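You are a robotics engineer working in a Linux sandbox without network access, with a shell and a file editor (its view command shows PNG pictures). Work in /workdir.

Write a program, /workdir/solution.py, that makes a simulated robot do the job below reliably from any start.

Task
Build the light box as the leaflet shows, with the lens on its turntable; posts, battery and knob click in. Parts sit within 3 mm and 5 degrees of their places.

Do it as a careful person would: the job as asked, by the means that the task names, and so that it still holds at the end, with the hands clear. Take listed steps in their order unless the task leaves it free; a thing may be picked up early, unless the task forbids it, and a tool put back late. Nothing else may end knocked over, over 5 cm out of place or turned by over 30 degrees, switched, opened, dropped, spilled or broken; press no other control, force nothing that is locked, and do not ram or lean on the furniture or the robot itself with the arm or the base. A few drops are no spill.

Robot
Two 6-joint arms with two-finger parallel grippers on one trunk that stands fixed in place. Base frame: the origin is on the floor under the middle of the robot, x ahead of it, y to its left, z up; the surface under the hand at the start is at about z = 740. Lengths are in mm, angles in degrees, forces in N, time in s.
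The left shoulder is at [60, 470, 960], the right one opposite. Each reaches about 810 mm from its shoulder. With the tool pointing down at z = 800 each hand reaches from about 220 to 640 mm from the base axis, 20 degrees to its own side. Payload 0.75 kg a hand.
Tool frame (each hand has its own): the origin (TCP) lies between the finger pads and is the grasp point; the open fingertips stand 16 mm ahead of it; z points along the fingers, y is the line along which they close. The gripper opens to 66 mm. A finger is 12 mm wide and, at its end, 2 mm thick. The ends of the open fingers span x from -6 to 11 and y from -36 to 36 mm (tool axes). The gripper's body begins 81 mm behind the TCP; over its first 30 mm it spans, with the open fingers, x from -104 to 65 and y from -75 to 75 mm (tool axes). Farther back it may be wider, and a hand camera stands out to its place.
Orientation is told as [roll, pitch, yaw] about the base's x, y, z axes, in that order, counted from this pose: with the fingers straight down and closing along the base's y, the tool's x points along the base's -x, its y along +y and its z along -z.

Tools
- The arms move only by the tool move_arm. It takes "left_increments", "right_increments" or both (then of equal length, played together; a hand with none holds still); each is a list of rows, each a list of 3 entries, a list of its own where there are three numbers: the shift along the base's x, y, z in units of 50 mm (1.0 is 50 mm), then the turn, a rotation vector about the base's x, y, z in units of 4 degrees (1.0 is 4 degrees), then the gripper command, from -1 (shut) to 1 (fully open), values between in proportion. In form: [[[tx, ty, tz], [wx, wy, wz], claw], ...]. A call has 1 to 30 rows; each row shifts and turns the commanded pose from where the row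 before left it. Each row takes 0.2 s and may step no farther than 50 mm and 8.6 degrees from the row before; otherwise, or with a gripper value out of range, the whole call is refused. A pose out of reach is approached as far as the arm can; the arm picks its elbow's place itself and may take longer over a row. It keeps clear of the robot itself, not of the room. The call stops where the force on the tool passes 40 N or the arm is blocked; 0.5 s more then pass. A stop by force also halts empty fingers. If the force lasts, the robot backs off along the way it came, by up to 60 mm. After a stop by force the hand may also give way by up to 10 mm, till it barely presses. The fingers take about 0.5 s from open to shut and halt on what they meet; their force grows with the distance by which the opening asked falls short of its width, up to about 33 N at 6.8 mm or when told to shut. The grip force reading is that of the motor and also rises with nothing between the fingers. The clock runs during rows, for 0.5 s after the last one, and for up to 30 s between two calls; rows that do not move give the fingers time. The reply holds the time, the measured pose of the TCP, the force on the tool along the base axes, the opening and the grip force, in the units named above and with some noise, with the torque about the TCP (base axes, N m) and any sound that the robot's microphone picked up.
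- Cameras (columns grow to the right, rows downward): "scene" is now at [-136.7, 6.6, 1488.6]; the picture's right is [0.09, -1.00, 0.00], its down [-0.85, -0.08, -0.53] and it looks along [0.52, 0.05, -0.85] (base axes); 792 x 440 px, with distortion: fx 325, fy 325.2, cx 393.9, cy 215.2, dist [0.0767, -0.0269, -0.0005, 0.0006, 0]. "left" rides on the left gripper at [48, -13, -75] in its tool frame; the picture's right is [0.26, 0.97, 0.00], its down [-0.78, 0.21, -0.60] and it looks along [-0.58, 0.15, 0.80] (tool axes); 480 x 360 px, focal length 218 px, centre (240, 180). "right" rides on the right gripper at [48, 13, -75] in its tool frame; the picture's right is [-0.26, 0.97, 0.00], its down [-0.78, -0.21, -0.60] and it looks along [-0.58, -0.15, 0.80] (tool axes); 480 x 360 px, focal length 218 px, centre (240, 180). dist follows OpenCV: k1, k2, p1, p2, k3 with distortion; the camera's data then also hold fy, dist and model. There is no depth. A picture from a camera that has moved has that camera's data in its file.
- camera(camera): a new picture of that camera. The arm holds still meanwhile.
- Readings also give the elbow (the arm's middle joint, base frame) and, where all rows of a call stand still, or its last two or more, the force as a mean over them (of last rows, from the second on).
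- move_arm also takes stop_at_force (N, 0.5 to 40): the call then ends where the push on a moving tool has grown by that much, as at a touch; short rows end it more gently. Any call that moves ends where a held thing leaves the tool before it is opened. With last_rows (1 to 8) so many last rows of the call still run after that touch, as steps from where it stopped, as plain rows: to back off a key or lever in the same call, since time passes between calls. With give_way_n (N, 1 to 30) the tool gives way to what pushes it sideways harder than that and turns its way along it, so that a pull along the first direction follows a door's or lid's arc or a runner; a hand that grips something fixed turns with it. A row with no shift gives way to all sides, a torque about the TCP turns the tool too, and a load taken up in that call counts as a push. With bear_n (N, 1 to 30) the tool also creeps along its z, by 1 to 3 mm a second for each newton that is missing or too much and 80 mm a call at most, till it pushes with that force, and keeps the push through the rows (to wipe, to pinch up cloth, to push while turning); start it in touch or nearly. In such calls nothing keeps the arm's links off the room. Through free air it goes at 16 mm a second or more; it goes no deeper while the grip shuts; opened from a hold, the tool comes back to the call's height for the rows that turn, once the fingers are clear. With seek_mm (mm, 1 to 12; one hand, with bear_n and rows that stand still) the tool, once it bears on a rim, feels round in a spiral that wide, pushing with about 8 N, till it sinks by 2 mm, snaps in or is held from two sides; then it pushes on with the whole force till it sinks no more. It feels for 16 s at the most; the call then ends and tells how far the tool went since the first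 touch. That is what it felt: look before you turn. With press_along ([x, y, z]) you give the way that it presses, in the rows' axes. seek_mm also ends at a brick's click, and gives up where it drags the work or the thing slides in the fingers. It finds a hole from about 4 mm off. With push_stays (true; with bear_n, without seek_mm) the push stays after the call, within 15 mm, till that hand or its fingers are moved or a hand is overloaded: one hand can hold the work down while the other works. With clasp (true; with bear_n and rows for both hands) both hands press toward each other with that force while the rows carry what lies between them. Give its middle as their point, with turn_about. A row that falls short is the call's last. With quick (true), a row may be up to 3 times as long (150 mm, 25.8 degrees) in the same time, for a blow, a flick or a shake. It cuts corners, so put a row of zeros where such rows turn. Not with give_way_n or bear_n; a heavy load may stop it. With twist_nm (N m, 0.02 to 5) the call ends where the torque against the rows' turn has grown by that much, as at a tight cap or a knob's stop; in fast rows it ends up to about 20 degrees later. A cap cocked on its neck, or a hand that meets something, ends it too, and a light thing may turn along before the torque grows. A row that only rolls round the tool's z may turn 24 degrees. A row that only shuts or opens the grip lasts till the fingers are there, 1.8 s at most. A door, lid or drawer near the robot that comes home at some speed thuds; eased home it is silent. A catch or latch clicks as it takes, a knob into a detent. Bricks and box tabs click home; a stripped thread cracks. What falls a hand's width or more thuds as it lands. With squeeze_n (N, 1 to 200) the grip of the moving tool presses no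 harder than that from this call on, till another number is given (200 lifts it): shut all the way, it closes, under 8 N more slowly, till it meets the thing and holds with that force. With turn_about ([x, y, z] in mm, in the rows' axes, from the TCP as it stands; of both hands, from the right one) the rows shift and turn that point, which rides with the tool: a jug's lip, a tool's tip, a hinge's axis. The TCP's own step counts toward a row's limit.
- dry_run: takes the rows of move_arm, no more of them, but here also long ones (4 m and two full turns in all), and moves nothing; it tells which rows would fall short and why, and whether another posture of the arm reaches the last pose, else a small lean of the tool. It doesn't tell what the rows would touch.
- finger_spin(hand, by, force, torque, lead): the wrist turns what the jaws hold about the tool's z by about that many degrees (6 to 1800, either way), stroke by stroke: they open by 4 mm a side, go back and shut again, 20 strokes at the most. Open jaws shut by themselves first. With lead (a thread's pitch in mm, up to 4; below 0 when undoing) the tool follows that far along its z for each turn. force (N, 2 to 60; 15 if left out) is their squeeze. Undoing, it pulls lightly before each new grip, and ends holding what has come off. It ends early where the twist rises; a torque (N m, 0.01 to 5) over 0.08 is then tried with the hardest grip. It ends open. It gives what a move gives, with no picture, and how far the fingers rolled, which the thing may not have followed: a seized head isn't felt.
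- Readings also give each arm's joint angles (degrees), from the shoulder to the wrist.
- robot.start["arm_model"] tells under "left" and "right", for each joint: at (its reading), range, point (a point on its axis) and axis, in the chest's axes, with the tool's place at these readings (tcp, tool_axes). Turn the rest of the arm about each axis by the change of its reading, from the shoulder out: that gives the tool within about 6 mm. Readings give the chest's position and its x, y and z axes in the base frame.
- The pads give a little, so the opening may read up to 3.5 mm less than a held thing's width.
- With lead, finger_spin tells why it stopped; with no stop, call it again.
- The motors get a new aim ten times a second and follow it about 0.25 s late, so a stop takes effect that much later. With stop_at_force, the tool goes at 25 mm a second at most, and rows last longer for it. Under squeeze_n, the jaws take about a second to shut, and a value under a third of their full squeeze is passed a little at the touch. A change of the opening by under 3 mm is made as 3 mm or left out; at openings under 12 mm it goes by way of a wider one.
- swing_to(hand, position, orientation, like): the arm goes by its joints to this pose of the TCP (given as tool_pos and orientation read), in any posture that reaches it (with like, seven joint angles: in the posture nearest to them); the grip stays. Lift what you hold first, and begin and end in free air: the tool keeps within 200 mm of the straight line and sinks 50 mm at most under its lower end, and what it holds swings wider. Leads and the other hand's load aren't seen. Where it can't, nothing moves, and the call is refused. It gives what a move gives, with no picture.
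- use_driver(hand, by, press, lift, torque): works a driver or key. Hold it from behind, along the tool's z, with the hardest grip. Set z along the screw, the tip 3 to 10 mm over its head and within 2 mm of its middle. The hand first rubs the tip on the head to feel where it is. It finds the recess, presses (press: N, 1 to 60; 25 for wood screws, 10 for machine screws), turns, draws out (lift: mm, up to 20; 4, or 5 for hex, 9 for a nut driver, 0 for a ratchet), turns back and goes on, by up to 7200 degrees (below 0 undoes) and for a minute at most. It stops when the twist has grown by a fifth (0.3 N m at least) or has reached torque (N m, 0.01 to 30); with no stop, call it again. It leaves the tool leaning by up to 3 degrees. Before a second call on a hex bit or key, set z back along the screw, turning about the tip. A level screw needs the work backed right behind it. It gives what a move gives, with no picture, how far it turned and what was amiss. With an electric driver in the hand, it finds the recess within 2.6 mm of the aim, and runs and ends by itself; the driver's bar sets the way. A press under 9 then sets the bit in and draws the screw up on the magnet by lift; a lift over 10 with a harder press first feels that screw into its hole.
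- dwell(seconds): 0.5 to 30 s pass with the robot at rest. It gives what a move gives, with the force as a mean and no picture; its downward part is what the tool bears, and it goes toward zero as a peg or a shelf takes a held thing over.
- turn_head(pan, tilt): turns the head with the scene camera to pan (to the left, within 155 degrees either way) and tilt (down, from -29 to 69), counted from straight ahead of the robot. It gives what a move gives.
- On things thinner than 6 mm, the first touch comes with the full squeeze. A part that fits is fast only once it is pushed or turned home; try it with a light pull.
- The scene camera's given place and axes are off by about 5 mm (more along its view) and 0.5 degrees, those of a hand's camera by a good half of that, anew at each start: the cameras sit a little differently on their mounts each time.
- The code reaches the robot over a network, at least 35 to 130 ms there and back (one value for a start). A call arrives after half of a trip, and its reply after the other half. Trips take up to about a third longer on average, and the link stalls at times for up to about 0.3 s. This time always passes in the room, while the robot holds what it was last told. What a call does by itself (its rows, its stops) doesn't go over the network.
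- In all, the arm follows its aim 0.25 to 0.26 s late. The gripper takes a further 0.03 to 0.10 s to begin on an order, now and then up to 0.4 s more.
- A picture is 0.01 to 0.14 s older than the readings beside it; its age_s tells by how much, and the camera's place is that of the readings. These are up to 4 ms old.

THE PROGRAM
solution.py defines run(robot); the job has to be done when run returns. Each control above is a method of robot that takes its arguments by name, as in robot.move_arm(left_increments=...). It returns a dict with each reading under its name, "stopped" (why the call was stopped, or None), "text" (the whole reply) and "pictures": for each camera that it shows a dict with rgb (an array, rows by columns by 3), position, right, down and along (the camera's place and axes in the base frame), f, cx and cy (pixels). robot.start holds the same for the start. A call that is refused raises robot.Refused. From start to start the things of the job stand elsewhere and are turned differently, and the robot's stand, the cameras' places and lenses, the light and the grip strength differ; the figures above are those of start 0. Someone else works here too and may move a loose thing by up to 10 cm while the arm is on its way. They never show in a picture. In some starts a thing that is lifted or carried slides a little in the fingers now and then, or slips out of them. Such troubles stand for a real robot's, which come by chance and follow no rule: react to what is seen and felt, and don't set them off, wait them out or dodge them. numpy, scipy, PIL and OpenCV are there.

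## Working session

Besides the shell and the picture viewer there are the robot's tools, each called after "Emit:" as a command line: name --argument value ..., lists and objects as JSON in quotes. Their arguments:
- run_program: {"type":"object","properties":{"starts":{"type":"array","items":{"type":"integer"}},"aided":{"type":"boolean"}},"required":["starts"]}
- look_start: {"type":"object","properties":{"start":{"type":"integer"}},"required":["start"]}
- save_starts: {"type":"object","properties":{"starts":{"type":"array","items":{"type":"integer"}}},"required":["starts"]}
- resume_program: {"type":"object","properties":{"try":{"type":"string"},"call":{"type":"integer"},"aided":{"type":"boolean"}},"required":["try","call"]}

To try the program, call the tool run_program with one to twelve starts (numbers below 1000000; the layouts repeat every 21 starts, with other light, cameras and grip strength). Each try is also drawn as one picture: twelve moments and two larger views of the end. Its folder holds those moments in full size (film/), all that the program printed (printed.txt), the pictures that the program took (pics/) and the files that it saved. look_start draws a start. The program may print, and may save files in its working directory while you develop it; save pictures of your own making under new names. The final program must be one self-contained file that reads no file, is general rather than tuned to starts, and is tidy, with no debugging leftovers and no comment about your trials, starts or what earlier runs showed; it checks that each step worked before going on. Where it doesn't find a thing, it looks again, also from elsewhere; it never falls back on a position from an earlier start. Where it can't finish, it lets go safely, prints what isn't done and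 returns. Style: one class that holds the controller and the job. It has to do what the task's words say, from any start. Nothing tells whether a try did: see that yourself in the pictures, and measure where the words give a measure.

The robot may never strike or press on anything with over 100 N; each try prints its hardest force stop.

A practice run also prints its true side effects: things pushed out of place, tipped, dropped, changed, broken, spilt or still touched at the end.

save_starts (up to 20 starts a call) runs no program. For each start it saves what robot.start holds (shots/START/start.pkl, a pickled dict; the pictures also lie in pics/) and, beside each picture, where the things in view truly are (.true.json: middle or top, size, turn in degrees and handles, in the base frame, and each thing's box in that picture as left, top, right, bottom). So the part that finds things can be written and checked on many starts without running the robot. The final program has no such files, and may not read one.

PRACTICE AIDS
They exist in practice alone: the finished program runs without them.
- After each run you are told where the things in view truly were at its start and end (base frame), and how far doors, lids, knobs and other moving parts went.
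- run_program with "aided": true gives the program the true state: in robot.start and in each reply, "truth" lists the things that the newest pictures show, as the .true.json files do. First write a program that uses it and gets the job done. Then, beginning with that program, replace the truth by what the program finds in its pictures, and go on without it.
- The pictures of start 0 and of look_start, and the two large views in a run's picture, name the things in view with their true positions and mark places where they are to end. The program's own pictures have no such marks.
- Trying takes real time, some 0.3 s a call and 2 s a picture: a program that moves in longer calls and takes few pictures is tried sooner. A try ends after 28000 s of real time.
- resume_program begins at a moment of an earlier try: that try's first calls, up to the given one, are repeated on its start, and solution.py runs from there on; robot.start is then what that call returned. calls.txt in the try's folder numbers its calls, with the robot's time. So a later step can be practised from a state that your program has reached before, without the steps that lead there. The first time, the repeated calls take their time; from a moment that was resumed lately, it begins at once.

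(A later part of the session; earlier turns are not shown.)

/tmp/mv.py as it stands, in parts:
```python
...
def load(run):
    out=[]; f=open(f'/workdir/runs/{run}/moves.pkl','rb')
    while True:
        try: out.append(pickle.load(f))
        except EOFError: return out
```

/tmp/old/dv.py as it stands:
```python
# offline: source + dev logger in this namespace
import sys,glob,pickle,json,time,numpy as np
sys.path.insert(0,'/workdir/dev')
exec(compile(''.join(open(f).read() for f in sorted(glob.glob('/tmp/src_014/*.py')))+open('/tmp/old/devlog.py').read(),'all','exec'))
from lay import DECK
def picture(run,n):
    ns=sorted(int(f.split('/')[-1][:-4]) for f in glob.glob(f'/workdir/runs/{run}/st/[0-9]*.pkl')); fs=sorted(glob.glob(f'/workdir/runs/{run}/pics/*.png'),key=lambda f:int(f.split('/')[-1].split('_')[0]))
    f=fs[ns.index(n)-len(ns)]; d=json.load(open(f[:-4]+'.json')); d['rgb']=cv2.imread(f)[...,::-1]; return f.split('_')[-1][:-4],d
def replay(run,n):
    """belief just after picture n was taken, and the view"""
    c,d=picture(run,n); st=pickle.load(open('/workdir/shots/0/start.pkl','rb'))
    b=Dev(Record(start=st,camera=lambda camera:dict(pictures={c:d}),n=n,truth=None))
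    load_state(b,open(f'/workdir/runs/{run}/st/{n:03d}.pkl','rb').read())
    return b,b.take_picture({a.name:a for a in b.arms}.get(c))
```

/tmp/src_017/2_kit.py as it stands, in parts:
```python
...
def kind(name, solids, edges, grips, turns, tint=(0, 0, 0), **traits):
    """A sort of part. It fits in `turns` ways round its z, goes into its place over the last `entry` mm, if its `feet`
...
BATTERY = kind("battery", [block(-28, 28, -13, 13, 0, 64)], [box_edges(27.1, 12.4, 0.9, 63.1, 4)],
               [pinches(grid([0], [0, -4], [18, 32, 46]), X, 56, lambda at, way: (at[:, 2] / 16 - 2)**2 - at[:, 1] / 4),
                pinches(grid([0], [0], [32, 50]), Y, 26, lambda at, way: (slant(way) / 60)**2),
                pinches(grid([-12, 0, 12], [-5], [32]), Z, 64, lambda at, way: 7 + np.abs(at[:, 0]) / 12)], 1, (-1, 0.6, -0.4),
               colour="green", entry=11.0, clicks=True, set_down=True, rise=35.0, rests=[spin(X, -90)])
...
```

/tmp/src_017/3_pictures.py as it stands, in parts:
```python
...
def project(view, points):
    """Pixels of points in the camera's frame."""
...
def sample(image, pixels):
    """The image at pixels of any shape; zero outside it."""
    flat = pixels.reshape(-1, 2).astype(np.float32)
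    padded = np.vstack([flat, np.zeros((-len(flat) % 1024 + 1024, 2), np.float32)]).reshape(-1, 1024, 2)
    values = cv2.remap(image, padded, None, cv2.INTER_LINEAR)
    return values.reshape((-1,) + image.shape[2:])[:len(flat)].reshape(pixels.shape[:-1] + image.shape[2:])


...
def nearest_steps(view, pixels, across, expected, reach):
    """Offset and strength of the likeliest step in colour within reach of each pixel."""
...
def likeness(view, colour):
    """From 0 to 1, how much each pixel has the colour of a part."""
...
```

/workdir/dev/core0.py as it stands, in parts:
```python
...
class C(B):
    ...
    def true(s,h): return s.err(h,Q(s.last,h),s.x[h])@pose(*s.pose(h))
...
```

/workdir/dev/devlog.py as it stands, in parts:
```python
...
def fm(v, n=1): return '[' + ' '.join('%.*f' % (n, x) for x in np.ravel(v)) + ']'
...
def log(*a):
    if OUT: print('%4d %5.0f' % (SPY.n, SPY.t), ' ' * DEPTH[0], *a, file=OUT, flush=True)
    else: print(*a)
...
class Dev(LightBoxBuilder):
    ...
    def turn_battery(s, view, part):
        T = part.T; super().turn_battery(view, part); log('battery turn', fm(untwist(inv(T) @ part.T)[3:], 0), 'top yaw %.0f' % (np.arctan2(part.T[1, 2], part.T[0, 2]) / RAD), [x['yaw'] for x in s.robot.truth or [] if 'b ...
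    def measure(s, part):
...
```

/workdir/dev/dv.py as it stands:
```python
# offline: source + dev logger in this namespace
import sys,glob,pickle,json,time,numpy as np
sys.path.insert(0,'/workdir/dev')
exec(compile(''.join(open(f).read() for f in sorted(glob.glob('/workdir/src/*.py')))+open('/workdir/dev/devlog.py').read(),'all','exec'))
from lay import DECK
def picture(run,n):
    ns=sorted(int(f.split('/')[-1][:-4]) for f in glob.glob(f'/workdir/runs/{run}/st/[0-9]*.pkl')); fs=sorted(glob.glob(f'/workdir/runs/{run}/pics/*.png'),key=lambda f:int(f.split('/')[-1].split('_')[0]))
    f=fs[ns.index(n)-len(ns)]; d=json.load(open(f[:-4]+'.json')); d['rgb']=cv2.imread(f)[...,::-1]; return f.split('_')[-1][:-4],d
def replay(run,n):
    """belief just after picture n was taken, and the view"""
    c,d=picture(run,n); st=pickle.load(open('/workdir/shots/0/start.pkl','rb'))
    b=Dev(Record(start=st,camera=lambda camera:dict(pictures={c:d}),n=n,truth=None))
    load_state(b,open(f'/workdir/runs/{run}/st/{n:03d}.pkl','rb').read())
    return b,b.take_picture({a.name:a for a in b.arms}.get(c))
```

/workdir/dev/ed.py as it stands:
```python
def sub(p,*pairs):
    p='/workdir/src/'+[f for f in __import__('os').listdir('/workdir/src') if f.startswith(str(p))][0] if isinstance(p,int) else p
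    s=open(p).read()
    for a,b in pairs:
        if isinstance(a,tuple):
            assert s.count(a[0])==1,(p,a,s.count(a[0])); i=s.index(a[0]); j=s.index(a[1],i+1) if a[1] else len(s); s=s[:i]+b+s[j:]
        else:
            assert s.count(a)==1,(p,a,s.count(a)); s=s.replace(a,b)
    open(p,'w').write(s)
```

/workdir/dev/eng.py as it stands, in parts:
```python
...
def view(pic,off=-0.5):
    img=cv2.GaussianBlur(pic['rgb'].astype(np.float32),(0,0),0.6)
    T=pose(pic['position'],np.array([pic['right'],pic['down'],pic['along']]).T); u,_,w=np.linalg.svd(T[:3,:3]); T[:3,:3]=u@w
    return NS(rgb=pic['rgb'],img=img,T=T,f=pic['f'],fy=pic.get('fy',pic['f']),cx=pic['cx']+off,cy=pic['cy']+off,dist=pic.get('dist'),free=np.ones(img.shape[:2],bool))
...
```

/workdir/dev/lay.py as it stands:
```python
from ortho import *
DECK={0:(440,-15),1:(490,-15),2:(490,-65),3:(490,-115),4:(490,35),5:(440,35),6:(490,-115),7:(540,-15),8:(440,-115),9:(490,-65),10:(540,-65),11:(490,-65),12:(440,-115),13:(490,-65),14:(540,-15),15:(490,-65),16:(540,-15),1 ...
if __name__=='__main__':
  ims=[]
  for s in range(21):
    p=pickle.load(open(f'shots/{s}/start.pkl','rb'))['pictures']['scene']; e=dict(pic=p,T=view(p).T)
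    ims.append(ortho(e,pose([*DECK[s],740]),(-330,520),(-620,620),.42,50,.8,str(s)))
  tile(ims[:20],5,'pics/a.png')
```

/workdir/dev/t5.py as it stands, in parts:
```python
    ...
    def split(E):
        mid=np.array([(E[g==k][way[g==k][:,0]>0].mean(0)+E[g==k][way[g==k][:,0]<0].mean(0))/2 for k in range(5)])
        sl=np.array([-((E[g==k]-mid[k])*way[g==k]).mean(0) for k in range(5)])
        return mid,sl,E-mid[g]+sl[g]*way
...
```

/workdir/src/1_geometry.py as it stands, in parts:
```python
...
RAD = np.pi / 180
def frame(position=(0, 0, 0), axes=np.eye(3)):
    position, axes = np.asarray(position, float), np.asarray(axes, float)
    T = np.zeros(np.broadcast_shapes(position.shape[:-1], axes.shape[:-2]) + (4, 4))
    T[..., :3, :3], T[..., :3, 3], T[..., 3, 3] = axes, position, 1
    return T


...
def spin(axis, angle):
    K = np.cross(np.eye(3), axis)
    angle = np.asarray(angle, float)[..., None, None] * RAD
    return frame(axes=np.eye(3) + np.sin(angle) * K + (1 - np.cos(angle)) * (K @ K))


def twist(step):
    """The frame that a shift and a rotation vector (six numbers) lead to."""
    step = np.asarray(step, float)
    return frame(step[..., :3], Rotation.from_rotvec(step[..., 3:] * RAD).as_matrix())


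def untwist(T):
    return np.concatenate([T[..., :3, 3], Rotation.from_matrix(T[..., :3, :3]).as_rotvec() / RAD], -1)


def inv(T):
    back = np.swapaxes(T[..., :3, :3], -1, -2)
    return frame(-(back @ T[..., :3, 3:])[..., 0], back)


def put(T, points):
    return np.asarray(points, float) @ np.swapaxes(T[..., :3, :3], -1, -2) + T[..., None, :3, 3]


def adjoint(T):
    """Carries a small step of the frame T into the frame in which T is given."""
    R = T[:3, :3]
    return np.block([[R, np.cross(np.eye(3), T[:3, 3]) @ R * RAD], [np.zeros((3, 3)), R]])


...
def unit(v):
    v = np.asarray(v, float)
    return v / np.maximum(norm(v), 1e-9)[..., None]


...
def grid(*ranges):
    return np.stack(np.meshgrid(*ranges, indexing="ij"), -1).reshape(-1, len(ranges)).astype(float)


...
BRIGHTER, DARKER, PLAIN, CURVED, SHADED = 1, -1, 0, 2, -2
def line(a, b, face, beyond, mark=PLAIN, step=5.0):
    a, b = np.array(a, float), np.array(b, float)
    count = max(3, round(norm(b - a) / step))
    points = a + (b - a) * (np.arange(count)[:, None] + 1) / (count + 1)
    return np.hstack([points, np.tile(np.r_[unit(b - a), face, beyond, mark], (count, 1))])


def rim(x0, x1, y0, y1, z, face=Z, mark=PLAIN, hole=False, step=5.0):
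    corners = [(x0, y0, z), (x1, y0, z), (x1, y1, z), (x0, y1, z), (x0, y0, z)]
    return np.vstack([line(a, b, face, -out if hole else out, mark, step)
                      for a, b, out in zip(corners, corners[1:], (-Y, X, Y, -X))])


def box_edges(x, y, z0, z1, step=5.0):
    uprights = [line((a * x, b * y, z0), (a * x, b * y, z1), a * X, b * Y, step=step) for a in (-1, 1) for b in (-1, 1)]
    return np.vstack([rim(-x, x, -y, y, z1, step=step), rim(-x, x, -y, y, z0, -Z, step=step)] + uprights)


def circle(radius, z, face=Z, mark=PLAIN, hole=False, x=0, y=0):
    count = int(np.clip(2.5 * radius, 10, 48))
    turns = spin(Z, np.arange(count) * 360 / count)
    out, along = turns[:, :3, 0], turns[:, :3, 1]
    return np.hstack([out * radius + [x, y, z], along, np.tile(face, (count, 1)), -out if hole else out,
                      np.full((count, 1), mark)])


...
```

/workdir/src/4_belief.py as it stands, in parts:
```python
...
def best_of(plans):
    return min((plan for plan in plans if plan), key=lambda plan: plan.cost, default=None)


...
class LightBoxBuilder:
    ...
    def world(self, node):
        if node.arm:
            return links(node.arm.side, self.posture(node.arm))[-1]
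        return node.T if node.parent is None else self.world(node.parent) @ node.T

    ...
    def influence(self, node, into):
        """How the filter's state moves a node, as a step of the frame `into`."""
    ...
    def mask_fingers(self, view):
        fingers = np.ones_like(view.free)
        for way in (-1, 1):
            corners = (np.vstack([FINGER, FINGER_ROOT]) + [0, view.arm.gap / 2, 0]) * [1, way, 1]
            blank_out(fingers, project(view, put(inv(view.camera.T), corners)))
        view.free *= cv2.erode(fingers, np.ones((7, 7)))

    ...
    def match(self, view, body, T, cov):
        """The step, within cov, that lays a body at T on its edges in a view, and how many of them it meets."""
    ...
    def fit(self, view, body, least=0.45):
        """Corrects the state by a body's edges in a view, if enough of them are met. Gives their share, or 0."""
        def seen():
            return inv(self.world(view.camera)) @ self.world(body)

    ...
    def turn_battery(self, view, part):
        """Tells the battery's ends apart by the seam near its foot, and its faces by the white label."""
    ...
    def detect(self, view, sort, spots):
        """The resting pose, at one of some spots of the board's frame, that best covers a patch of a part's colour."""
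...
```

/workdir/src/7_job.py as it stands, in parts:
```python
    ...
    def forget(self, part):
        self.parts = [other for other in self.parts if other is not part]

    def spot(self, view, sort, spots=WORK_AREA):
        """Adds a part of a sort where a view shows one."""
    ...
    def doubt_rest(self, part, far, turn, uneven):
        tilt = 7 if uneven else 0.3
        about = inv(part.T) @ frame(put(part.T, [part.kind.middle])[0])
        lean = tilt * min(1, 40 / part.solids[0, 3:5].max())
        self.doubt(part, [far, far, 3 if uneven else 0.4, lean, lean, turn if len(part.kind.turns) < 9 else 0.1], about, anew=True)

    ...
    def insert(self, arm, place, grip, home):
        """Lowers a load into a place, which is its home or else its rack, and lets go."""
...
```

```bash
cd /workdir; cat dev/crop2.py; python3 dev/crop2.py /tmp/o.png 017_start69 330 4 battery:116 battery:119 battery:180:017_start65 battery:302:017_start79 battery:171:017_start80 battery:223:017_start82 battery:122:017_start75 battery:257:017_start70; grep -h -A12 '"lamp battery"' shots/0/pics/000_scene.true.json | head -30; python3 -c "
import json;d=json.load(open('/workdir/shots/0/pics/000_scene.true.json'));print([t for t in d['things'] if 'batt' in t['name'] or 'knob' in t['name'] or 'turnt' in t['name']])"
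```

```text
"""crop2.py out run zoom cols name:n ... : gamma-brightened crops about a part with its believed edges"""
from dv import *
out,run,size,cols=sys.argv[1:5]; size=int(size); cols=int(cols); ims=[]
for a in sys.argv[5:]:
    name,n=a.split(':')[:2]; r=a.split(':')[2] if a.count(':')>1 else run
    b,v=replay(r,int(n)); v.dots=[]
    if v.arm: b.mask_fingers(v)
    ps=[p for p in b.parts if p.name.startswith(name)]; eye=b.world(v.camera)
    p=min(ps,key=lambda p:norm(put(b.world(p),[p.kind.middle])[0]-put(eye,[[0,0,120]])[0]))
    k=getattr(sys.modules['dv'],'KINDS'); p.edges=p.kind.edges
    b.fit(v,b.deck); b.fit(v,p,0)
    T=inv(b.world(v.camera))@b.world(p); e=b.edges_in_view(v,p,T); px=project(v,put(T,skin(p.solids[:1],10))); c=(px.min(0)+px.max(0))/2; half=int(np.ptp(px,axis=0).max()*.62)+3; c=c.round()
    raw=picture(r,int(n))[1]['rgb']
    im=cv2.getRectSubPix(np.ascontiguousarray(raw[...,::-1]),(2*half+1,2*half+1),tuple(map(float,c))); z=size/(2*half+1); im=cv2.resize((255*(im/255)**.55).astype(np.uint8),(size,size),interpolation=cv2.INTER_CUBIC)
    for q in project(v,put(T,e[:,:3])): cv2.circle(im,tuple(((q-c+half+.5)*z-.5).round().astype(int).tolist()),1,(0,255,0),-1)
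    if v.arm: im=np.ascontiguousarray(im[::-1,::-1])
    cv2.putText(im,n,(3,14),0,.5,(0,0,255),1); ims.append(im)
while len(ims)%cols: ims.append(ims[0]*0)
cv2.imwrite(out,np.vstack([np.hstack(ims[i:i+cols]) for i in range(0,len(ims),cols)]))
fit right deck n17 met1.00 chi0 [0.1 -0.2 -0.0 -0.0 -0.0 -0.0] sd[0.68 0.25 0.72 0.16 0.16 0.14] 
fit right battery n108 met0.39 chi4 [-4.8 0.8 3.3 0.2 -0.8 0.0] sd[0.32 0.53 0.37 0.31 0.54 0.33] 
fit right deck n37 met1.00 chi0 [-0.6 0.1 0.0 0.0 0.0 -0.0] sd[0.43 0.24 0.88 0.18 0.19 0.10] 
fit right battery n108 met0.22 chi6 [0.5 -0.2 -1.7 -0.0 -0.1 -0.0] sd[0.40 0.83 0.14 0.29 0.23 0.33] 
fit right deck n19 met1.00 chi0 [-0.3 -0.1 -0.1 -0.0 0.0 0.0] sd[0.29 0.93 0.83 0.16 0.17 0.12] 
fit right battery n86 met0.70 chi3 [0.8 -1.2 5.0 -3.4 -5.1 -1.0] sd[0.59 0.80 0.39 0.38 0.54 1.04] 
fit right deck n27 met0.59 chi0 [0.1 -0.4 -0.2 -0.0 -0.0 -0.0] sd[0.37 0.31 0.79 0.16 0.16 0.16] 
fit right battery n86 met0.38 chi2 [6.2 0.1 0.7 -0.0 -1.1 -0.1] sd[0.50 0.79 0.59 0.32 0.50 0.32] 
fit right deck n45 met0.80 chi0 [-0.2 -0.4 -0.0 -0.0 -0.0 0.1] sd[0.24 0.25 0.56 0.14 0.15 0.11] 
fit right battery n105 met0.69 chi4 [4.0 0.6 6.4 0.1 -2.4 -0.1] sd[0.24 0.31 0.27 0.25 0.34 0.26] 
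fit right battery n108 met0.81 chi3 [-1.7 3.9 5.1 1.7 3.4 -0.2] sd[0.22 0.31 0.28 0.34 0.30 0.42] 
fit right deck n24 met0.88 chi0 [0.0 -0.1 0.0 -0.0 -0.0 0.1] sd[0.45 0.87 0.80 0.15 0.16 0.11] 
fit right battery n86 met0.76 chi1 [4.6 2.0 0.7 0.6 -5.0 -0.3] sd[0.27 0.22 0.32 0.20 0.29 0.39] 
fit right deck n13 met0.92 chi1 [0.7 0.6 0.7 0.0 0.0 0.0] sd[0.50 0.92 0.59 0.16 0.16 0.20] 
fit right battery n82 met0.54 chi12 [9.9 0.4 10.6 4.8 -3.2 -3.7] sd[0.50 0.35 0.85 0.27 0.47 0.48] 
{"time_s": 0.0, "things": [{"name": "backdrop panel", "centre": [500.0, 185.0, 819.0], "size": [178.0, 3.0, 137.0], "yaw": 0.0, "tilt": 0, "foot_top_z": [751.0, 888.0], "box": [340, 94, 357, 165]}, {"name": "diffuser panel", "centre": [500.0, 245.0, 819.0], "size": [178.0, 3.0, 137.0], "yaw": 0.0, "tilt": 0, "foot_top_z": [751.0, 888.0], "box": [315, 98, 338, 160]}, {"name": "diffuser panel", "centre": [500.0, 305.0, 819.0], "size": [178.0, 3.0, 137.0], "yaw": 0.0, "tilt": 0, "foot_top_z": [751.0, 888.0], "box": [291, 91, 318, 169]}, {"name": "turntable", "centre": [316.0, -245.0, 760.0], "size": [58.0, 58.0, 24.0], "yaw": -123.0, "tilt": 0, "foot_top_z": [748.0, 772.0], "box": [496, 205, 522, 227]}, {"name": "red ringed lens", "centre": [316.0, -373.0, 771.0], "size": [49.0, 49.0, 46.0], "yaw": -4.0, "tilt": 0, "foot_top_z": [748.0, 794.0], "box": [548, 205, 578, 231]}, {"name": "top rail", "centre": [500.0, -220.0, 759.0], "size": [18.0, 212.0, 23.0], "yaw": -90.0, "tilt": 0, "foot_top_z": [748.0, 771.0], "box": [486, 133, 499, 193]}, {"name": "light bar", "centre": [500.0, -325.0, 754.0], "size": [214.0, 22.0, 13.0], "yaw": 0.0, "tilt": 0, "foot_top_z": [748.0, 761.0], "box": [521, 134, 541, 197]}, {"name": "top rail", "centre": [500.0, -270.0, 759.0], "size": [18.0, 212.0, 23.0], "yaw": -90.0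, "tilt": 0, "foot_top_z": [748.0, 771.0], "box": [504, 136, 519, 195]}, {"name": "light bar", "centre": [500.0, -380.0, 754.0], "size": [214.0, 22.0, 13.0], "yaw": 0.0, "tilt": 0, "foot_top_z": [748.0, 761.0], "box": [540, 135, 563, 198]}, {"name": "grooved post", "centre": [335.0, 150.0, 833.0], "size": [20.0, 20.0, 167.0], "yaw": -90.0, "tilt": 0, "foot_top_z": [750.0, 917.0], "box": [344, 159, 359, 202]}, {"name": "grooved post", "centre": [335.0, 210.0, 833.0], "size": [20.0, 20.0, 167.0], "yaw": -90.0, "tilt": 0, "foot_top_z": [750.0, 917.0], "box": [317, 157, 337, 200]}, {"name": "grooved post", "centre": [335.0, 270.0, 833.0], "size": [20.0, 20.0, 167.0], "yaw": -90.0, "tilt": 0, "foot_top_z": [750.0, 917.0], "box": [291, 155, 314, 198]}, {"name": "grooved post", "centre": [335.0, 330.0, 833.0], "size": [20.0, 20.0, 167.0], "yaw": -90.0, "tilt": 0, "foot_top_z": [750.0, 917.0], "box": [264, 154, 292, 197]}, {"name": "lamp battery", "centre": [602.0, 124.0, 761.0], "size": [26.0, 56.0, 64.0], "yaw": 178.0, "tilt": 90, "foot_top_z": [748.0, 774.0], "box": [366, 116, 387, 138]}, {"name": "dimmer knob", "centre": [592.0, -127.0, 757.0], "size": [22.0, 22.0, 18.0], "yaw": 3.0, "tilt": 0, "foot_top_z": [748.0, 766.0], "box": [455, 132, 460, 140]}, {"name": "light box deck", "centre": [440.0, -38.0, 764.0], "size": [265.0, 220.0, 33.0], "yaw": -90.0, "tilt": 0, "foot_top_z": [748.0, 781.0], "box": [376, 138, 477, 210]}]}
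[{'name': 'turntable', 'centre': [316.0, -245.0, 760.0], 'size': [58.0, 58.0, 24.0], 'yaw': -123.0, 'tilt': 0, 'foot_top_z': [748.0, 772.0], 'box': [496, 205, 522, 227]}, {'name': 'lamp battery', 'centre': [602.0, 124.0, 761.0], 'size': [26.0, 56.0, 64.0], 'yaw': 178.0, 'tilt': 90, 'foot_top_z': [748.0, 774.0], 'box': [366, 116, 387, 138]}, {'name': 'dimmer knob', 'centre': [592.0, -127.0, 757.0], 'size': [22.0, 22.0, 18.0], 'yaw': 3.0, 'tilt': 0, 'foot_top_z': [748.0, 766.0], 'box': [455, 132, 460, 140]}]
```

View /tmp/o.png

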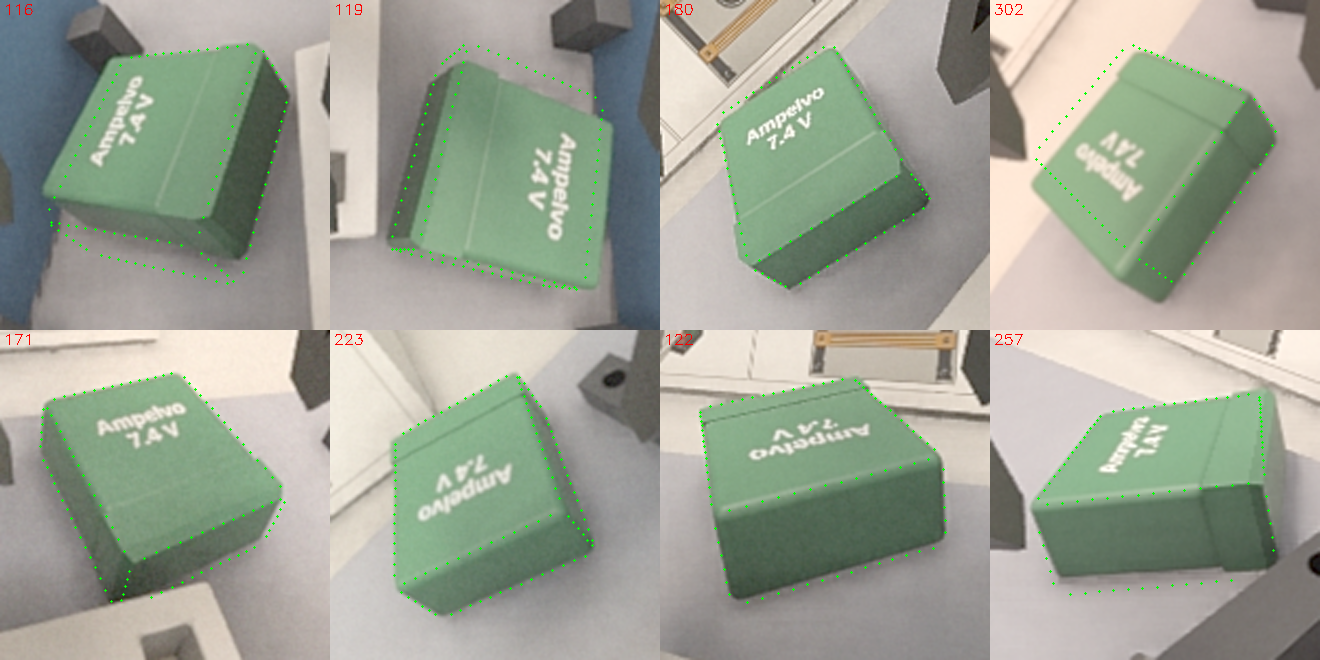

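```bash
cd /workdir; cat > /tmp/bat.py <<'E'
import sys; sys.path.insert(0,'/workdir/dev')
from dv import *
import dv; dv.log=lambda *a:None
from scipy.optimize import least_squares
V=[(69,116),(69,119),(69,127),(65,180),(65,200),(79,302),(79,299),(80,171),(82,223),(82,243),(75,122),(70,257),(70,255),(73,221),(63,234),(72,275),(79,338),(82,246)]
data=[]
for s,n in V:
    b,v=replay('017_start%d'%s,n); b.mask_fingers(v); b.fit(v,b.deck)
    p=[p for p in b.parts if p.kind is BATTERY][0]; b.forget(p); v.span=9
    g=likeness(v,'green'); cam=inv(b.world(v.camera))@b.board.T
    T,m=b.detect(v,BATTERY,put(p.T,[BATTERY.middle])[0,:2]+grid(*[np.arange(-24,25,1.5)]*2))
    im=v.image; ch=(im[...,1]-(im[...,0]+im[...,2])/2); 
    data.append(dict(s=s,n=n,v=Record(dist=None,focal=v.focal,centre=v.centre),cam=cam,T=T,g=g,free=v.free,im=im))
pickle.dump(data,open('/tmp/bat.pkl','wb'))
ims=[]
for d in data[:1]+data[1:2]+data[3:4]+data[7:8]+data[11:12]+data[13:14]:
    px=project(d['v'],put(d['cam']@d['T'],[BATTERY.middle]))[0]
    im=cv2.getRectSubPix(np.ascontiguousarray(picture('017_start%d'%d['s'],d['n'])[1]['rgb'][...,::-1]),(130,130),tuple(map(float,px)))
    ims.append(cv2.resize(np.clip(330*(im/255)**.7,0,255).astype(np.uint8),(500,500),interpolation=cv2.INTER_CUBIC)[::-1,::-1])
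cv2.imwrite('/tmp/o.png',np.vstack([np.hstack(ims[:3]),np.hstack(ims[3:])]))
E
OMP_NUM_THREADS=1 python3 /tmp/bat.py; grep -h "battery" runs/017_start75/out.txt | grep fit | awk '{print $1,$4,$6,$7}' | paste -sd'|'
```

```text
122 right n86 met0.84|122 right n86 met0.84|124 right n86 met0.71|130 right n67 met0.72|132 right n67 met0.72|134 left n102 met0.77|136 left n94 met0.44|138 left n73 met0.77|140 left n62 met0.53|150 left n70 met0.72|151 right n86 met0.37
```

View /tmp/o.png

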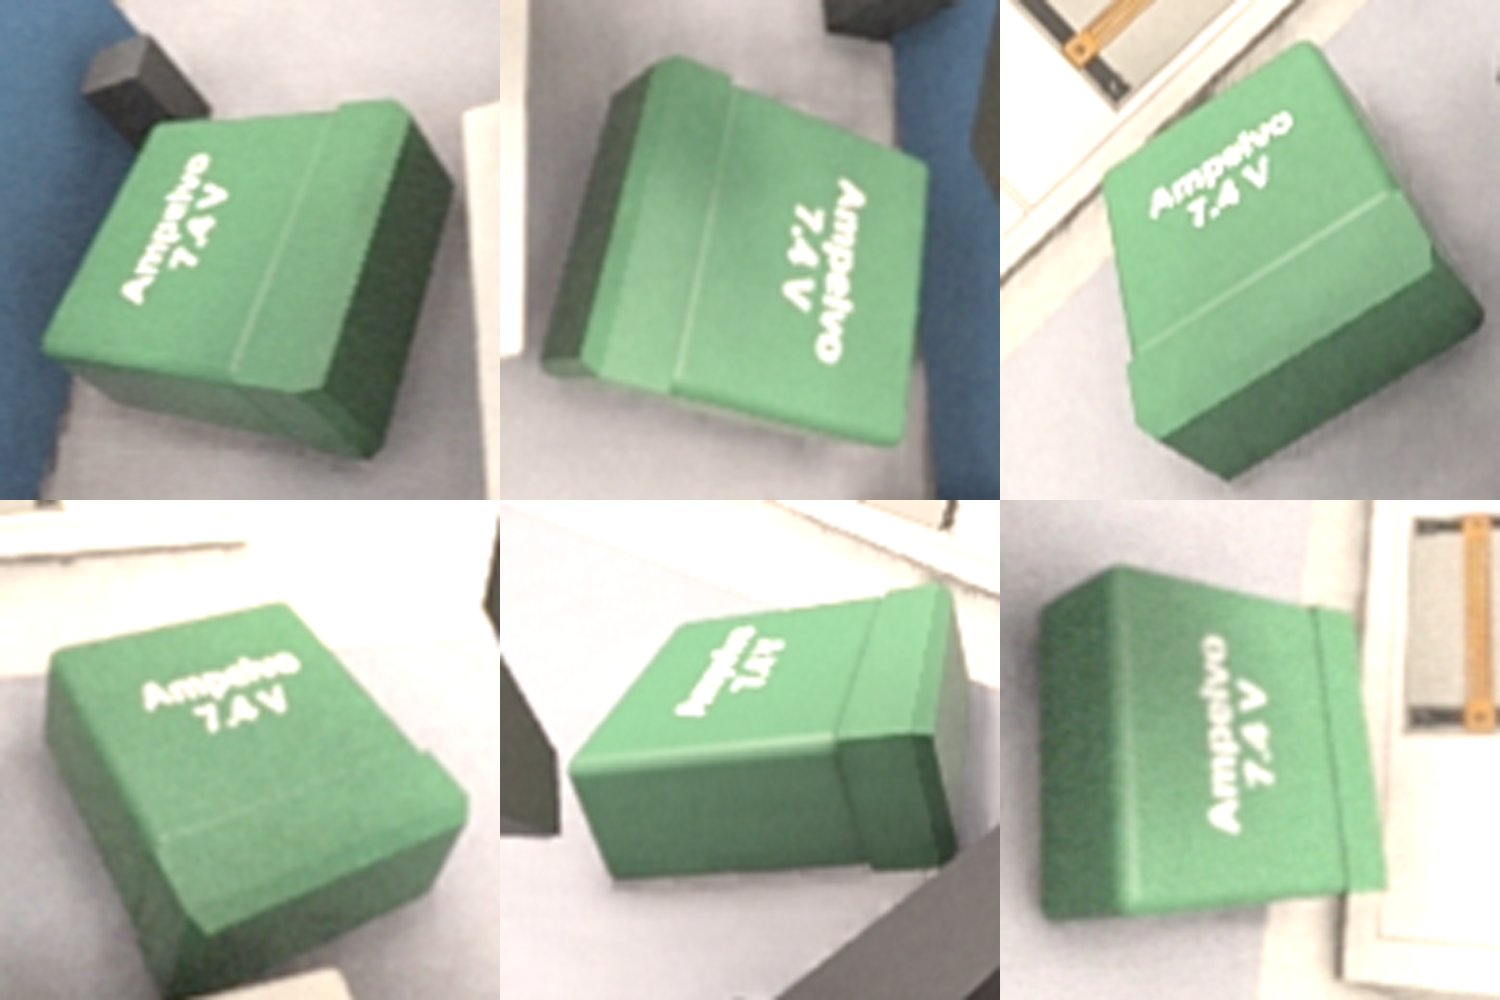

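```bash
cd /workdir; cat > /tmp/bat2.py <<'E'
import sys; sys.path.insert(0,'/workdir/dev')
from dv import *
from scipy.optimize import least_squares
from scipy.spatial import ConvexHull
data=pickle.load(open('/tmp/bat.pkl','rb'))
sq=np.array([(1,1),(1,-1),(-1,-1),(-1,1)])
dirs=unit(np.array([d for d in grid(*[[0,.5,1]]*3) if d.any()]))
def hulls(p):
    bx,by,r,h,c,d,fx,fy,H=p
    foot=np.vstack([np.c_[sq*[fx-d,fy-d],[0]*4],np.c_[sq*[fx,fy],[c]*4],np.c_[sq*[fx,fy],[h]*4]])
    body=np.vstack([(np.array([bx-r,by-r,H-r])+r*dirs)*[a,b,1] for a,b in sq]+[(np.array([bx-r,by-r,h-2])+r*dirs[dirs[:,2]==0])*[a,b,1] for a,b in sq])
    return foot,body
def sdf(px,pts):
    e=ConvexHull(px).equations; return (pts@e[:,:2].T+e[:,2]).max(1)
def pose(d,x): return d['T0']@frame(BATTERY.middle)@twist([x[0],x[3],x[1],x[4],x[2],0])@frame(-BATTERY.middle)
def res(p,d,x):
    T=d['cam']@pose(d,x); return np.minimum(*[sdf(project(d['v'],put(T,h)),d['c']) for h in hulls(p)])
p=np.array([27,12,2,16,4,2.5,28,13,64.]); good=[]
for d in data:
    im=d['im']; g=(im[...,1]-(im[...,0]+im[...,2])/2); 
    m=(d['g']>.5).astype(np.uint8); m=cv2.morphologyEx(m,cv2.MORPH_CLOSE,np.ones((5,5))); cs=cv2.findContours(m,cv2.RETR_EXTERNAL,cv2.CHAIN_APPROX_NONE)[0]; c=max(cs,key=len)[:,0].astype(float)
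    sm=np.mean([np.roll(c,k,0) for k in range(-2,3)],0); t=unit(np.roll(c,-3,0)-np.roll(c,3,0)); n=t[:,::-1]*[1,-1]
    v=Record(image=im); off,st=nearest_steps(v,sm,n,np.zeros((len(c),3)),2.5); k=(st>8)&(sample(d['free'],sm)>.99); d['c']=(sm+off[:,None]*n)[k][::2]
    best=None
    for a in (0,90,180,270):
        d['T0']=d['T']@frame(BATTERY.middle)@spin(Y,a)@frame(-BATTERY.middle)
        r=least_squares(lambda x:np.r_[res(p,d,x),x[3]/1,x[4]/.7],np.zeros(5),loss='soft_l1',f_scale=.5)
        if best is None or r.cost<best[0]: best=r.cost,d['T0'],r.x
    d['T0'],d['x']=best[1:]; print(d['s'],d['n'],len(d['c']),'%.2f'%(best[0]/len(d['c'])),fm(d['x']))
    if best[0]/len(d['c'])<.25: good.append(d)
def allres(z):
    p=z[:9]; return np.concatenate([np.r_[res(p,d,x),x[3]/1,x[4]/1] for d,x in zip(good,z[9:].reshape(-1,5))]+[(p[6:]-[28,13,64])*5])
from scipy.sparse import lil_matrix
N=[len(d['c'])+2 for d in good]; S=lil_matrix((sum(N)+3,9+5*len(good))); S[:,:9]=1; o=0
for i,n in enumerate(N): S[o:o+n,9+5*i:14+5*i]=1; o+=n
r=least_squares(allres,np.r_[p,np.concatenate([d['x'] for d in good])],jac_sparsity=S,loss='soft_l1',f_scale=.4,max_nfev=40)
print('bx by r h c d fx fy H',fm(r.x[:9],2),r.cost/sum(N)); print(fm(r.x[9:].reshape(-1,5)[:,3])); print(fm(r.x[9:].reshape(-1,5)[:,4]))
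E
OMP_NUM_THREADS=1 python3 /tmp/bat2.py
```

```text
69 116 117 0.15 [-1.8 -0.5 2.0 0.9 1.3]
69 119 112 0.16 [0.8 0.5 9.8 0.8 0.8]
69 127 125 0.58 [-4.2 -1.8 -1.5 1.0 1.8]
65 180 133 0.15 [3.5 0.8 -4.4 0.9 0.9]
65 200 90 0.87 [10.1 -2.8 1.9 2.0 -0.2]
79 302 139 0.19 [-3.2 1.4 -2.4 1.3 0.3]
79 299 129 0.12 [-3.5 8.0 -1.7 0.1 -0.5]
80 171 116 0.13 [-4.2 -3.2 -2.2 0.7 -0.9]
82 223 125 0.26 [-3.2 -4.5 -4.3 1.3 1.4]
82 243 74 0.09 [1.2 -16.5 -21.1 0.0 0.2]
75 122 162 0.07 [4.5 -12.2 2.0 0.4 1.1]
70 257 130 0.47 [-9.3 -4.0 1.7 -3.7 7.6]
70 255 151 0.13 [-5.0 10.7 3.0 -1.2 2.0]
73 221 136 0.10 [0.0 7.7 -1.0 -0.3 2.0]
63 234 101 0.07 [-3.6 2.9 1.5 -0.4 1.3]
72 275 126 0.20 [0.9 5.1 -6.7 0.0 1.3]
79 338 86 0.16 [-2.9 2.6 3.0 0.1 -0.2]
82 246 47 0.08 [4.0 -2.4 0.1 -0.0 0.2]
bx by r h c d fx fy H [27.56 13.02 3.05 14.75 3.31 2.25 27.64 12.91 62.99] 0.04379869096310041
[0.2 1.7 0.5 0.5 0.2 0.7 0.0 1.1 -0.6 0.5 -0.2 0.5 -0.2 -0.0]
[0.7 1.8 0.7 -0.1 -0.2 -0.4 0.3 0.4 0.0 0.1 0.1 -0.1 -0.1 0.1]
```

```bash
cd /workdir/dev; python3 - <<'E'
from ed import sub
sub(2,('''def beam(name''','''def battery_edges():
    """A foot with sharp edges and a chamfer, under a body with round ones."""
    edges = [rim(-27.8, 27.8, -12.9, 12.9, 3.5, -Z, CURVED, step=4), rim(-25.5, 25.5, -10.6, 10.6, 0.3, -Z, step=4)]
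    edges[0][:, 6:9] = unit(1.5 * edges[0][:, 9:12] - Z)
    edges[1][:, 9:12] = unit(1.5 * edges[1][:, 9:12] - Z)
    for a, b in grid([-1, 1], [-1, 1]):
        corner, mirror = np.array([24.8 * a, 10 * b, 60.6]), np.array([a, b, 1])
        edges.append(line(mirror * [27.8, 12.9, 3], mirror * [27.8, 12.9, 15], a * X, b * Y, step=3))
        for end, one, two in (([1, 1, 0.27], X, Y), ([0, 1, 1], Y, Z), ([1, 0, 1], X, Z)):
            normals = [mirror * (np.cos(angle) * one + np.sin(angle) * two) for angle in np.arange(0, 91, 15) * RAD]
            edges += [line(corner + 3 * first, corner * end + 3 * first, first, second, CURVED, 4) for first, second in
                      zip(normals, normals[1:])]
    return edges


def beam(name'''),
("[box_edges(27.1, 12.4, 0.9, 63.1, 4)]","battery_edges()"))
sub(4,(("    def turn_battery","    def unexplained"),'''    def turn_battery(self, view, part):
        """Tells the battery's sides apart by its outline, its ends by the label and the seam, and its faces by the label."""
        def marks_seen(T):
            way = np.sign(inv(T)[1, 3])
            points = grid(np.arange(4, 60, 0.5), [13 * way], np.arange(-20, 21, 2))[:, ::-1]
            face = np.log(sample(view.image.min(2), project(view, put(T, points))) + 30).reshape(-1, 21)
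            rows, white = np.median(face, 1), face > np.median(face) + 0.35
            seam = max(abs(rows[k - 3] + rows[k + 3] - 2 * rows[k]) - abs(rows[k - 3] - rows[k + 3]) for k in range(19, 28))
            return 3 * (white[58:98].mean() - white[14:54].mean()) + min(seam, 0.2), white[58:98].mean() > 0.04, way

        middle, first, cov, choices = frame(part.kind.middle), part.T, self.cov.copy(), []
        for turn in middle @ spin(Y, [0, 90, 180, 270]) @ inv(middle):
            self.turn_over(part, turn)
            T, _, prior = self.expect(view, part)
            if (match := self.match(view, part, T, prior)).met:
                merit, labelled, way = marks_seen(T @ twist(match.step))
                face = spin(Z, 180 * (labelled == (way > 0)))
                choices.append(Record(cost=-match.met - merit, turn=turn @ face))
            part.T, self.cov = first, cov.copy()
        if choices:
            self.turn_over(part, best_of(choices).turn)

    def turn_over(self, part, turn):
        """Gives a part's frame another place in the part."""
        part.T, carry = part.T @ turn, adjoint(inv(turn))
        self.cov[part.at] = carry @ self.cov[part.at]
        self.cov[:, part.at] = self.cov[:, part.at] @ carry.T

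'''),
(("    def fit(self, view, body","        match, bold, mishap"),'''    def expect(self, view, body):
        """Where a body is thought to be before a camera, how the filter's state moves it there, and the covariance."""
        there = self.world(body)
        A = self.influence(body, there) - self.influence(view.camera, there)
        return inv(self.world(view.camera)) @ there, A, A @ self.cov @ A.T + 1e-6 * np.eye(6)

    def fit(self, view, body, least=0.45):
        """Corrects the state by a body's edges in a view, if enough of them are met. Gives their share, or 0."""
        T, A, cov = self.expect(view, body)
'''),
("untwist(inv(seen()) @ T @ twist(match.step))","untwist(inv(self.world(body)) @ self.world(view.camera) @ T @ twist(match.step))"))
sub(7,('''            if self.fit(view, part):
                if sort is BATTERY:
                    self.turn_battery(view, part)
                part.sure = bool(self.fit(view, part))
            if part.sure:
''','''            if sort is BATTERY:
                self.turn_battery(view, part)
            part.sure = bool(self.fit(view, part, 0.6))
            if part.sure:
'''),("        self.doubt_rest(part, 4, 8, uneven)","        self.doubt_rest(part, 7 if sort is BATTERY else 4, 12 if sort is BATTERY else 8, uneven)"))
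E
cat > /tmp/bat3.py <<'E'
import sys; sys.path.insert(0,'/workdir/dev')
from dv import *
import dv,re; dv.log=lambda *a:None
V=[(69,116),(69,119),(69,127),(65,180),(65,200),(79,302),(79,299),(79,304),(80,171),(82,223),(82,243),(75,122),(70,257),(70,255),(73,221),(63,212),(63,234),(72,275),(72,296),(79,338),(82,246)]
ims=[]
for s,n in V:
    b,v=replay('017_start%d'%s,n); b.mask_fingers(v); b.fit(v,b.deck)
    p=[p for p in b.parts if p.kind is BATTERY][0]; b.forget(p); w=put(p.T,[BATTERY.middle])[0,:2]
    p=b.spot(v,BATTERY,w+grid(*[np.arange(-24,25,1.5)]*2)) or b.spot(v,BATTERY,w+grid(*[np.arange(-120,121,3)]*2))
    if p is None: print(s,n,'none'); continue
    t=time.time(); b.turn_battery(v,p); v.dots=[]; m=b.fit(v,p,0)
    tr=[l.split()[-1] for l in open('/workdir/runs/017_start%d/out.txt'%s) if 'battery turn' in l and abs(int(l.split()[0])-n)<6]
    print(s,n,'met %.2f n%d'%(m,len(v.dots[-1][0])),fm(put(p.T,[BATTERY.middle])),'yaw %.0f'%(np.arctan2(p.T[1,2],p.T[0,2])/RAD),'up',fm(p.T[2,:3],2),tr,'%.1fs'%(time.time()-t))
    px=v.dots[-1][0]; c=((px.min(0)+px.max(0))/2).round(); half=int(np.ptp(px,axis=0).max()*.62)+3; size=230
    im=cv2.getRectSubPix(np.ascontiguousarray(picture('017_start%d'%s,n)[1]['rgb'][...,::-1]),(2*half+1,2*half+1),tuple(map(float,c))); z=size/(2*half+1); im=cv2.resize((255*(im/255)**.55).astype(np.uint8),(size,size),interpolation=cv2.INTER_CUBIC)
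    for q in px: cv2.circle(im,tuple(((q-c+half+.5)*z-.5).round().astype(int).tolist()),1,(0,0,255),-1)
    ims.append(im[::-1,::-1])
while len(ims)%7: ims.append(ims[0]*0)
cv2.imwrite('/tmp/o.png',np.vstack([np.hstack(ims[i:i+7]) for i in range(0,len(ims),7)]))
E
OMP_NUM_THREADS=1 python3 /tmp/bat3.py
```

```text
69 116 met 0.78 n88 [62.8 148.9 -7.1] yaw 75 up [-0.00 -1.00 -0.00] ['[83.0]'] 0.8s
69 119 met 0.66 n77 [63.5 149.1 -7.0] yaw 76 up [-0.00 -1.00 0.00] ['[83.0]'] 0.7s
69 127 met 0.84 n88 [62.5 149.9 -7.3] yaw 75 up [0.00 -1.00 0.00] [] 0.8s
65 180 met 0.84 n88 [153.2 16.6 -7.1] yaw -17 up [-0.00 -1.00 -0.00] ['[-17.0]'] 0.7s
65 200 met 0.81 n83 [150.3 -17.6 -7.3] yaw 13 up [-0.00 -1.00 0.00] ['[25.0]'] 0.6s
79 302 met 1.00 n52 [156.1 -117.1 -7.3] yaw 85 up [-0.00 -1.00 0.00] ['[94.0]'] 0.5s
79 299 met 1.00 n88 [156.8 -118.2 -7.2] yaw 85 up [0.00 -1.00 -0.00] ['[94.0]'] 0.6s
79 304 met 0.82 n88 [156.1 -117.5 -7.3] yaw 85 up [-0.00 -1.00 0.00] ['[94.0]'] 0.7s
80 171 met 0.92 n88 [153.8 -111.2 -7.5] yaw 11 up [0.00 -1.00 -0.00] ['[13.0]'] 0.6s
82 223 met 0.97 n58 [162.6 -146.7 -8.7] yaw 155 up [0.01 -1.00 0.02] ['[157.0]'] 0.6s
82 243 met 0.81 n72 [144.3 -136.5 -7.2] yaw 158 up [-0.00 -1.00 0.00] ['[163.0]'] 0.5s
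75 122 met 0.96 n62 [179.3 -30.9 -8.6] yaw -143 up [0.00 -1.00 0.00] ['[-106.0]'] 0.7s
70 257 met 0.87 n85 [153.7 -145.3 -7.4] yaw 133 up [-0.00 -1.00 -0.00] ['[138.0]'] 0.8s
70 255 met 0.97 n58 [153.4 -144.8 -7.2] yaw 133 up [0.01 -1.00 0.01] ['[138.0]'] 0.6s
73 221 met 0.98 n43 [169.1 -102.7 -8.5] yaw -163 up [-0.01 -1.00 -0.01] ['[-157.0]'] 0.5s
63 212 met 1.00 n43 [161.8 139.1 -6.5] yaw 178 up [0.01 -1.00 0.00] ['[177.0]'] 0.5s
63 234 met 0.98 n58 [158.6 120.5 -7.7] yaw -165 up [0.00 -1.00 0.01] ['[-167.0]'] 0.5s
72 275 met 0.67 n52 [76.5 154.8 -7.8] yaw 179 up [0.01 -1.00 0.00] ['[178.0]'] 0.7s
72 296 met 0.80 n56 [94.5 141.6 -4.9] yaw -153 up [0.02 -1.00 -0.02] ['[-157.0]'] 0.5s
79 338 met 0.92 n52 [133.6 -120.8 -7.0] yaw 58 up [-0.00 -1.00 0.00] ['[67.0]'] 0.3s
82 246 met 1.00 n37 [144.1 -138.1 -7.0] yaw 158 up [0.00 -1.00 0.00] ['[163.0]'] 0.3s
```

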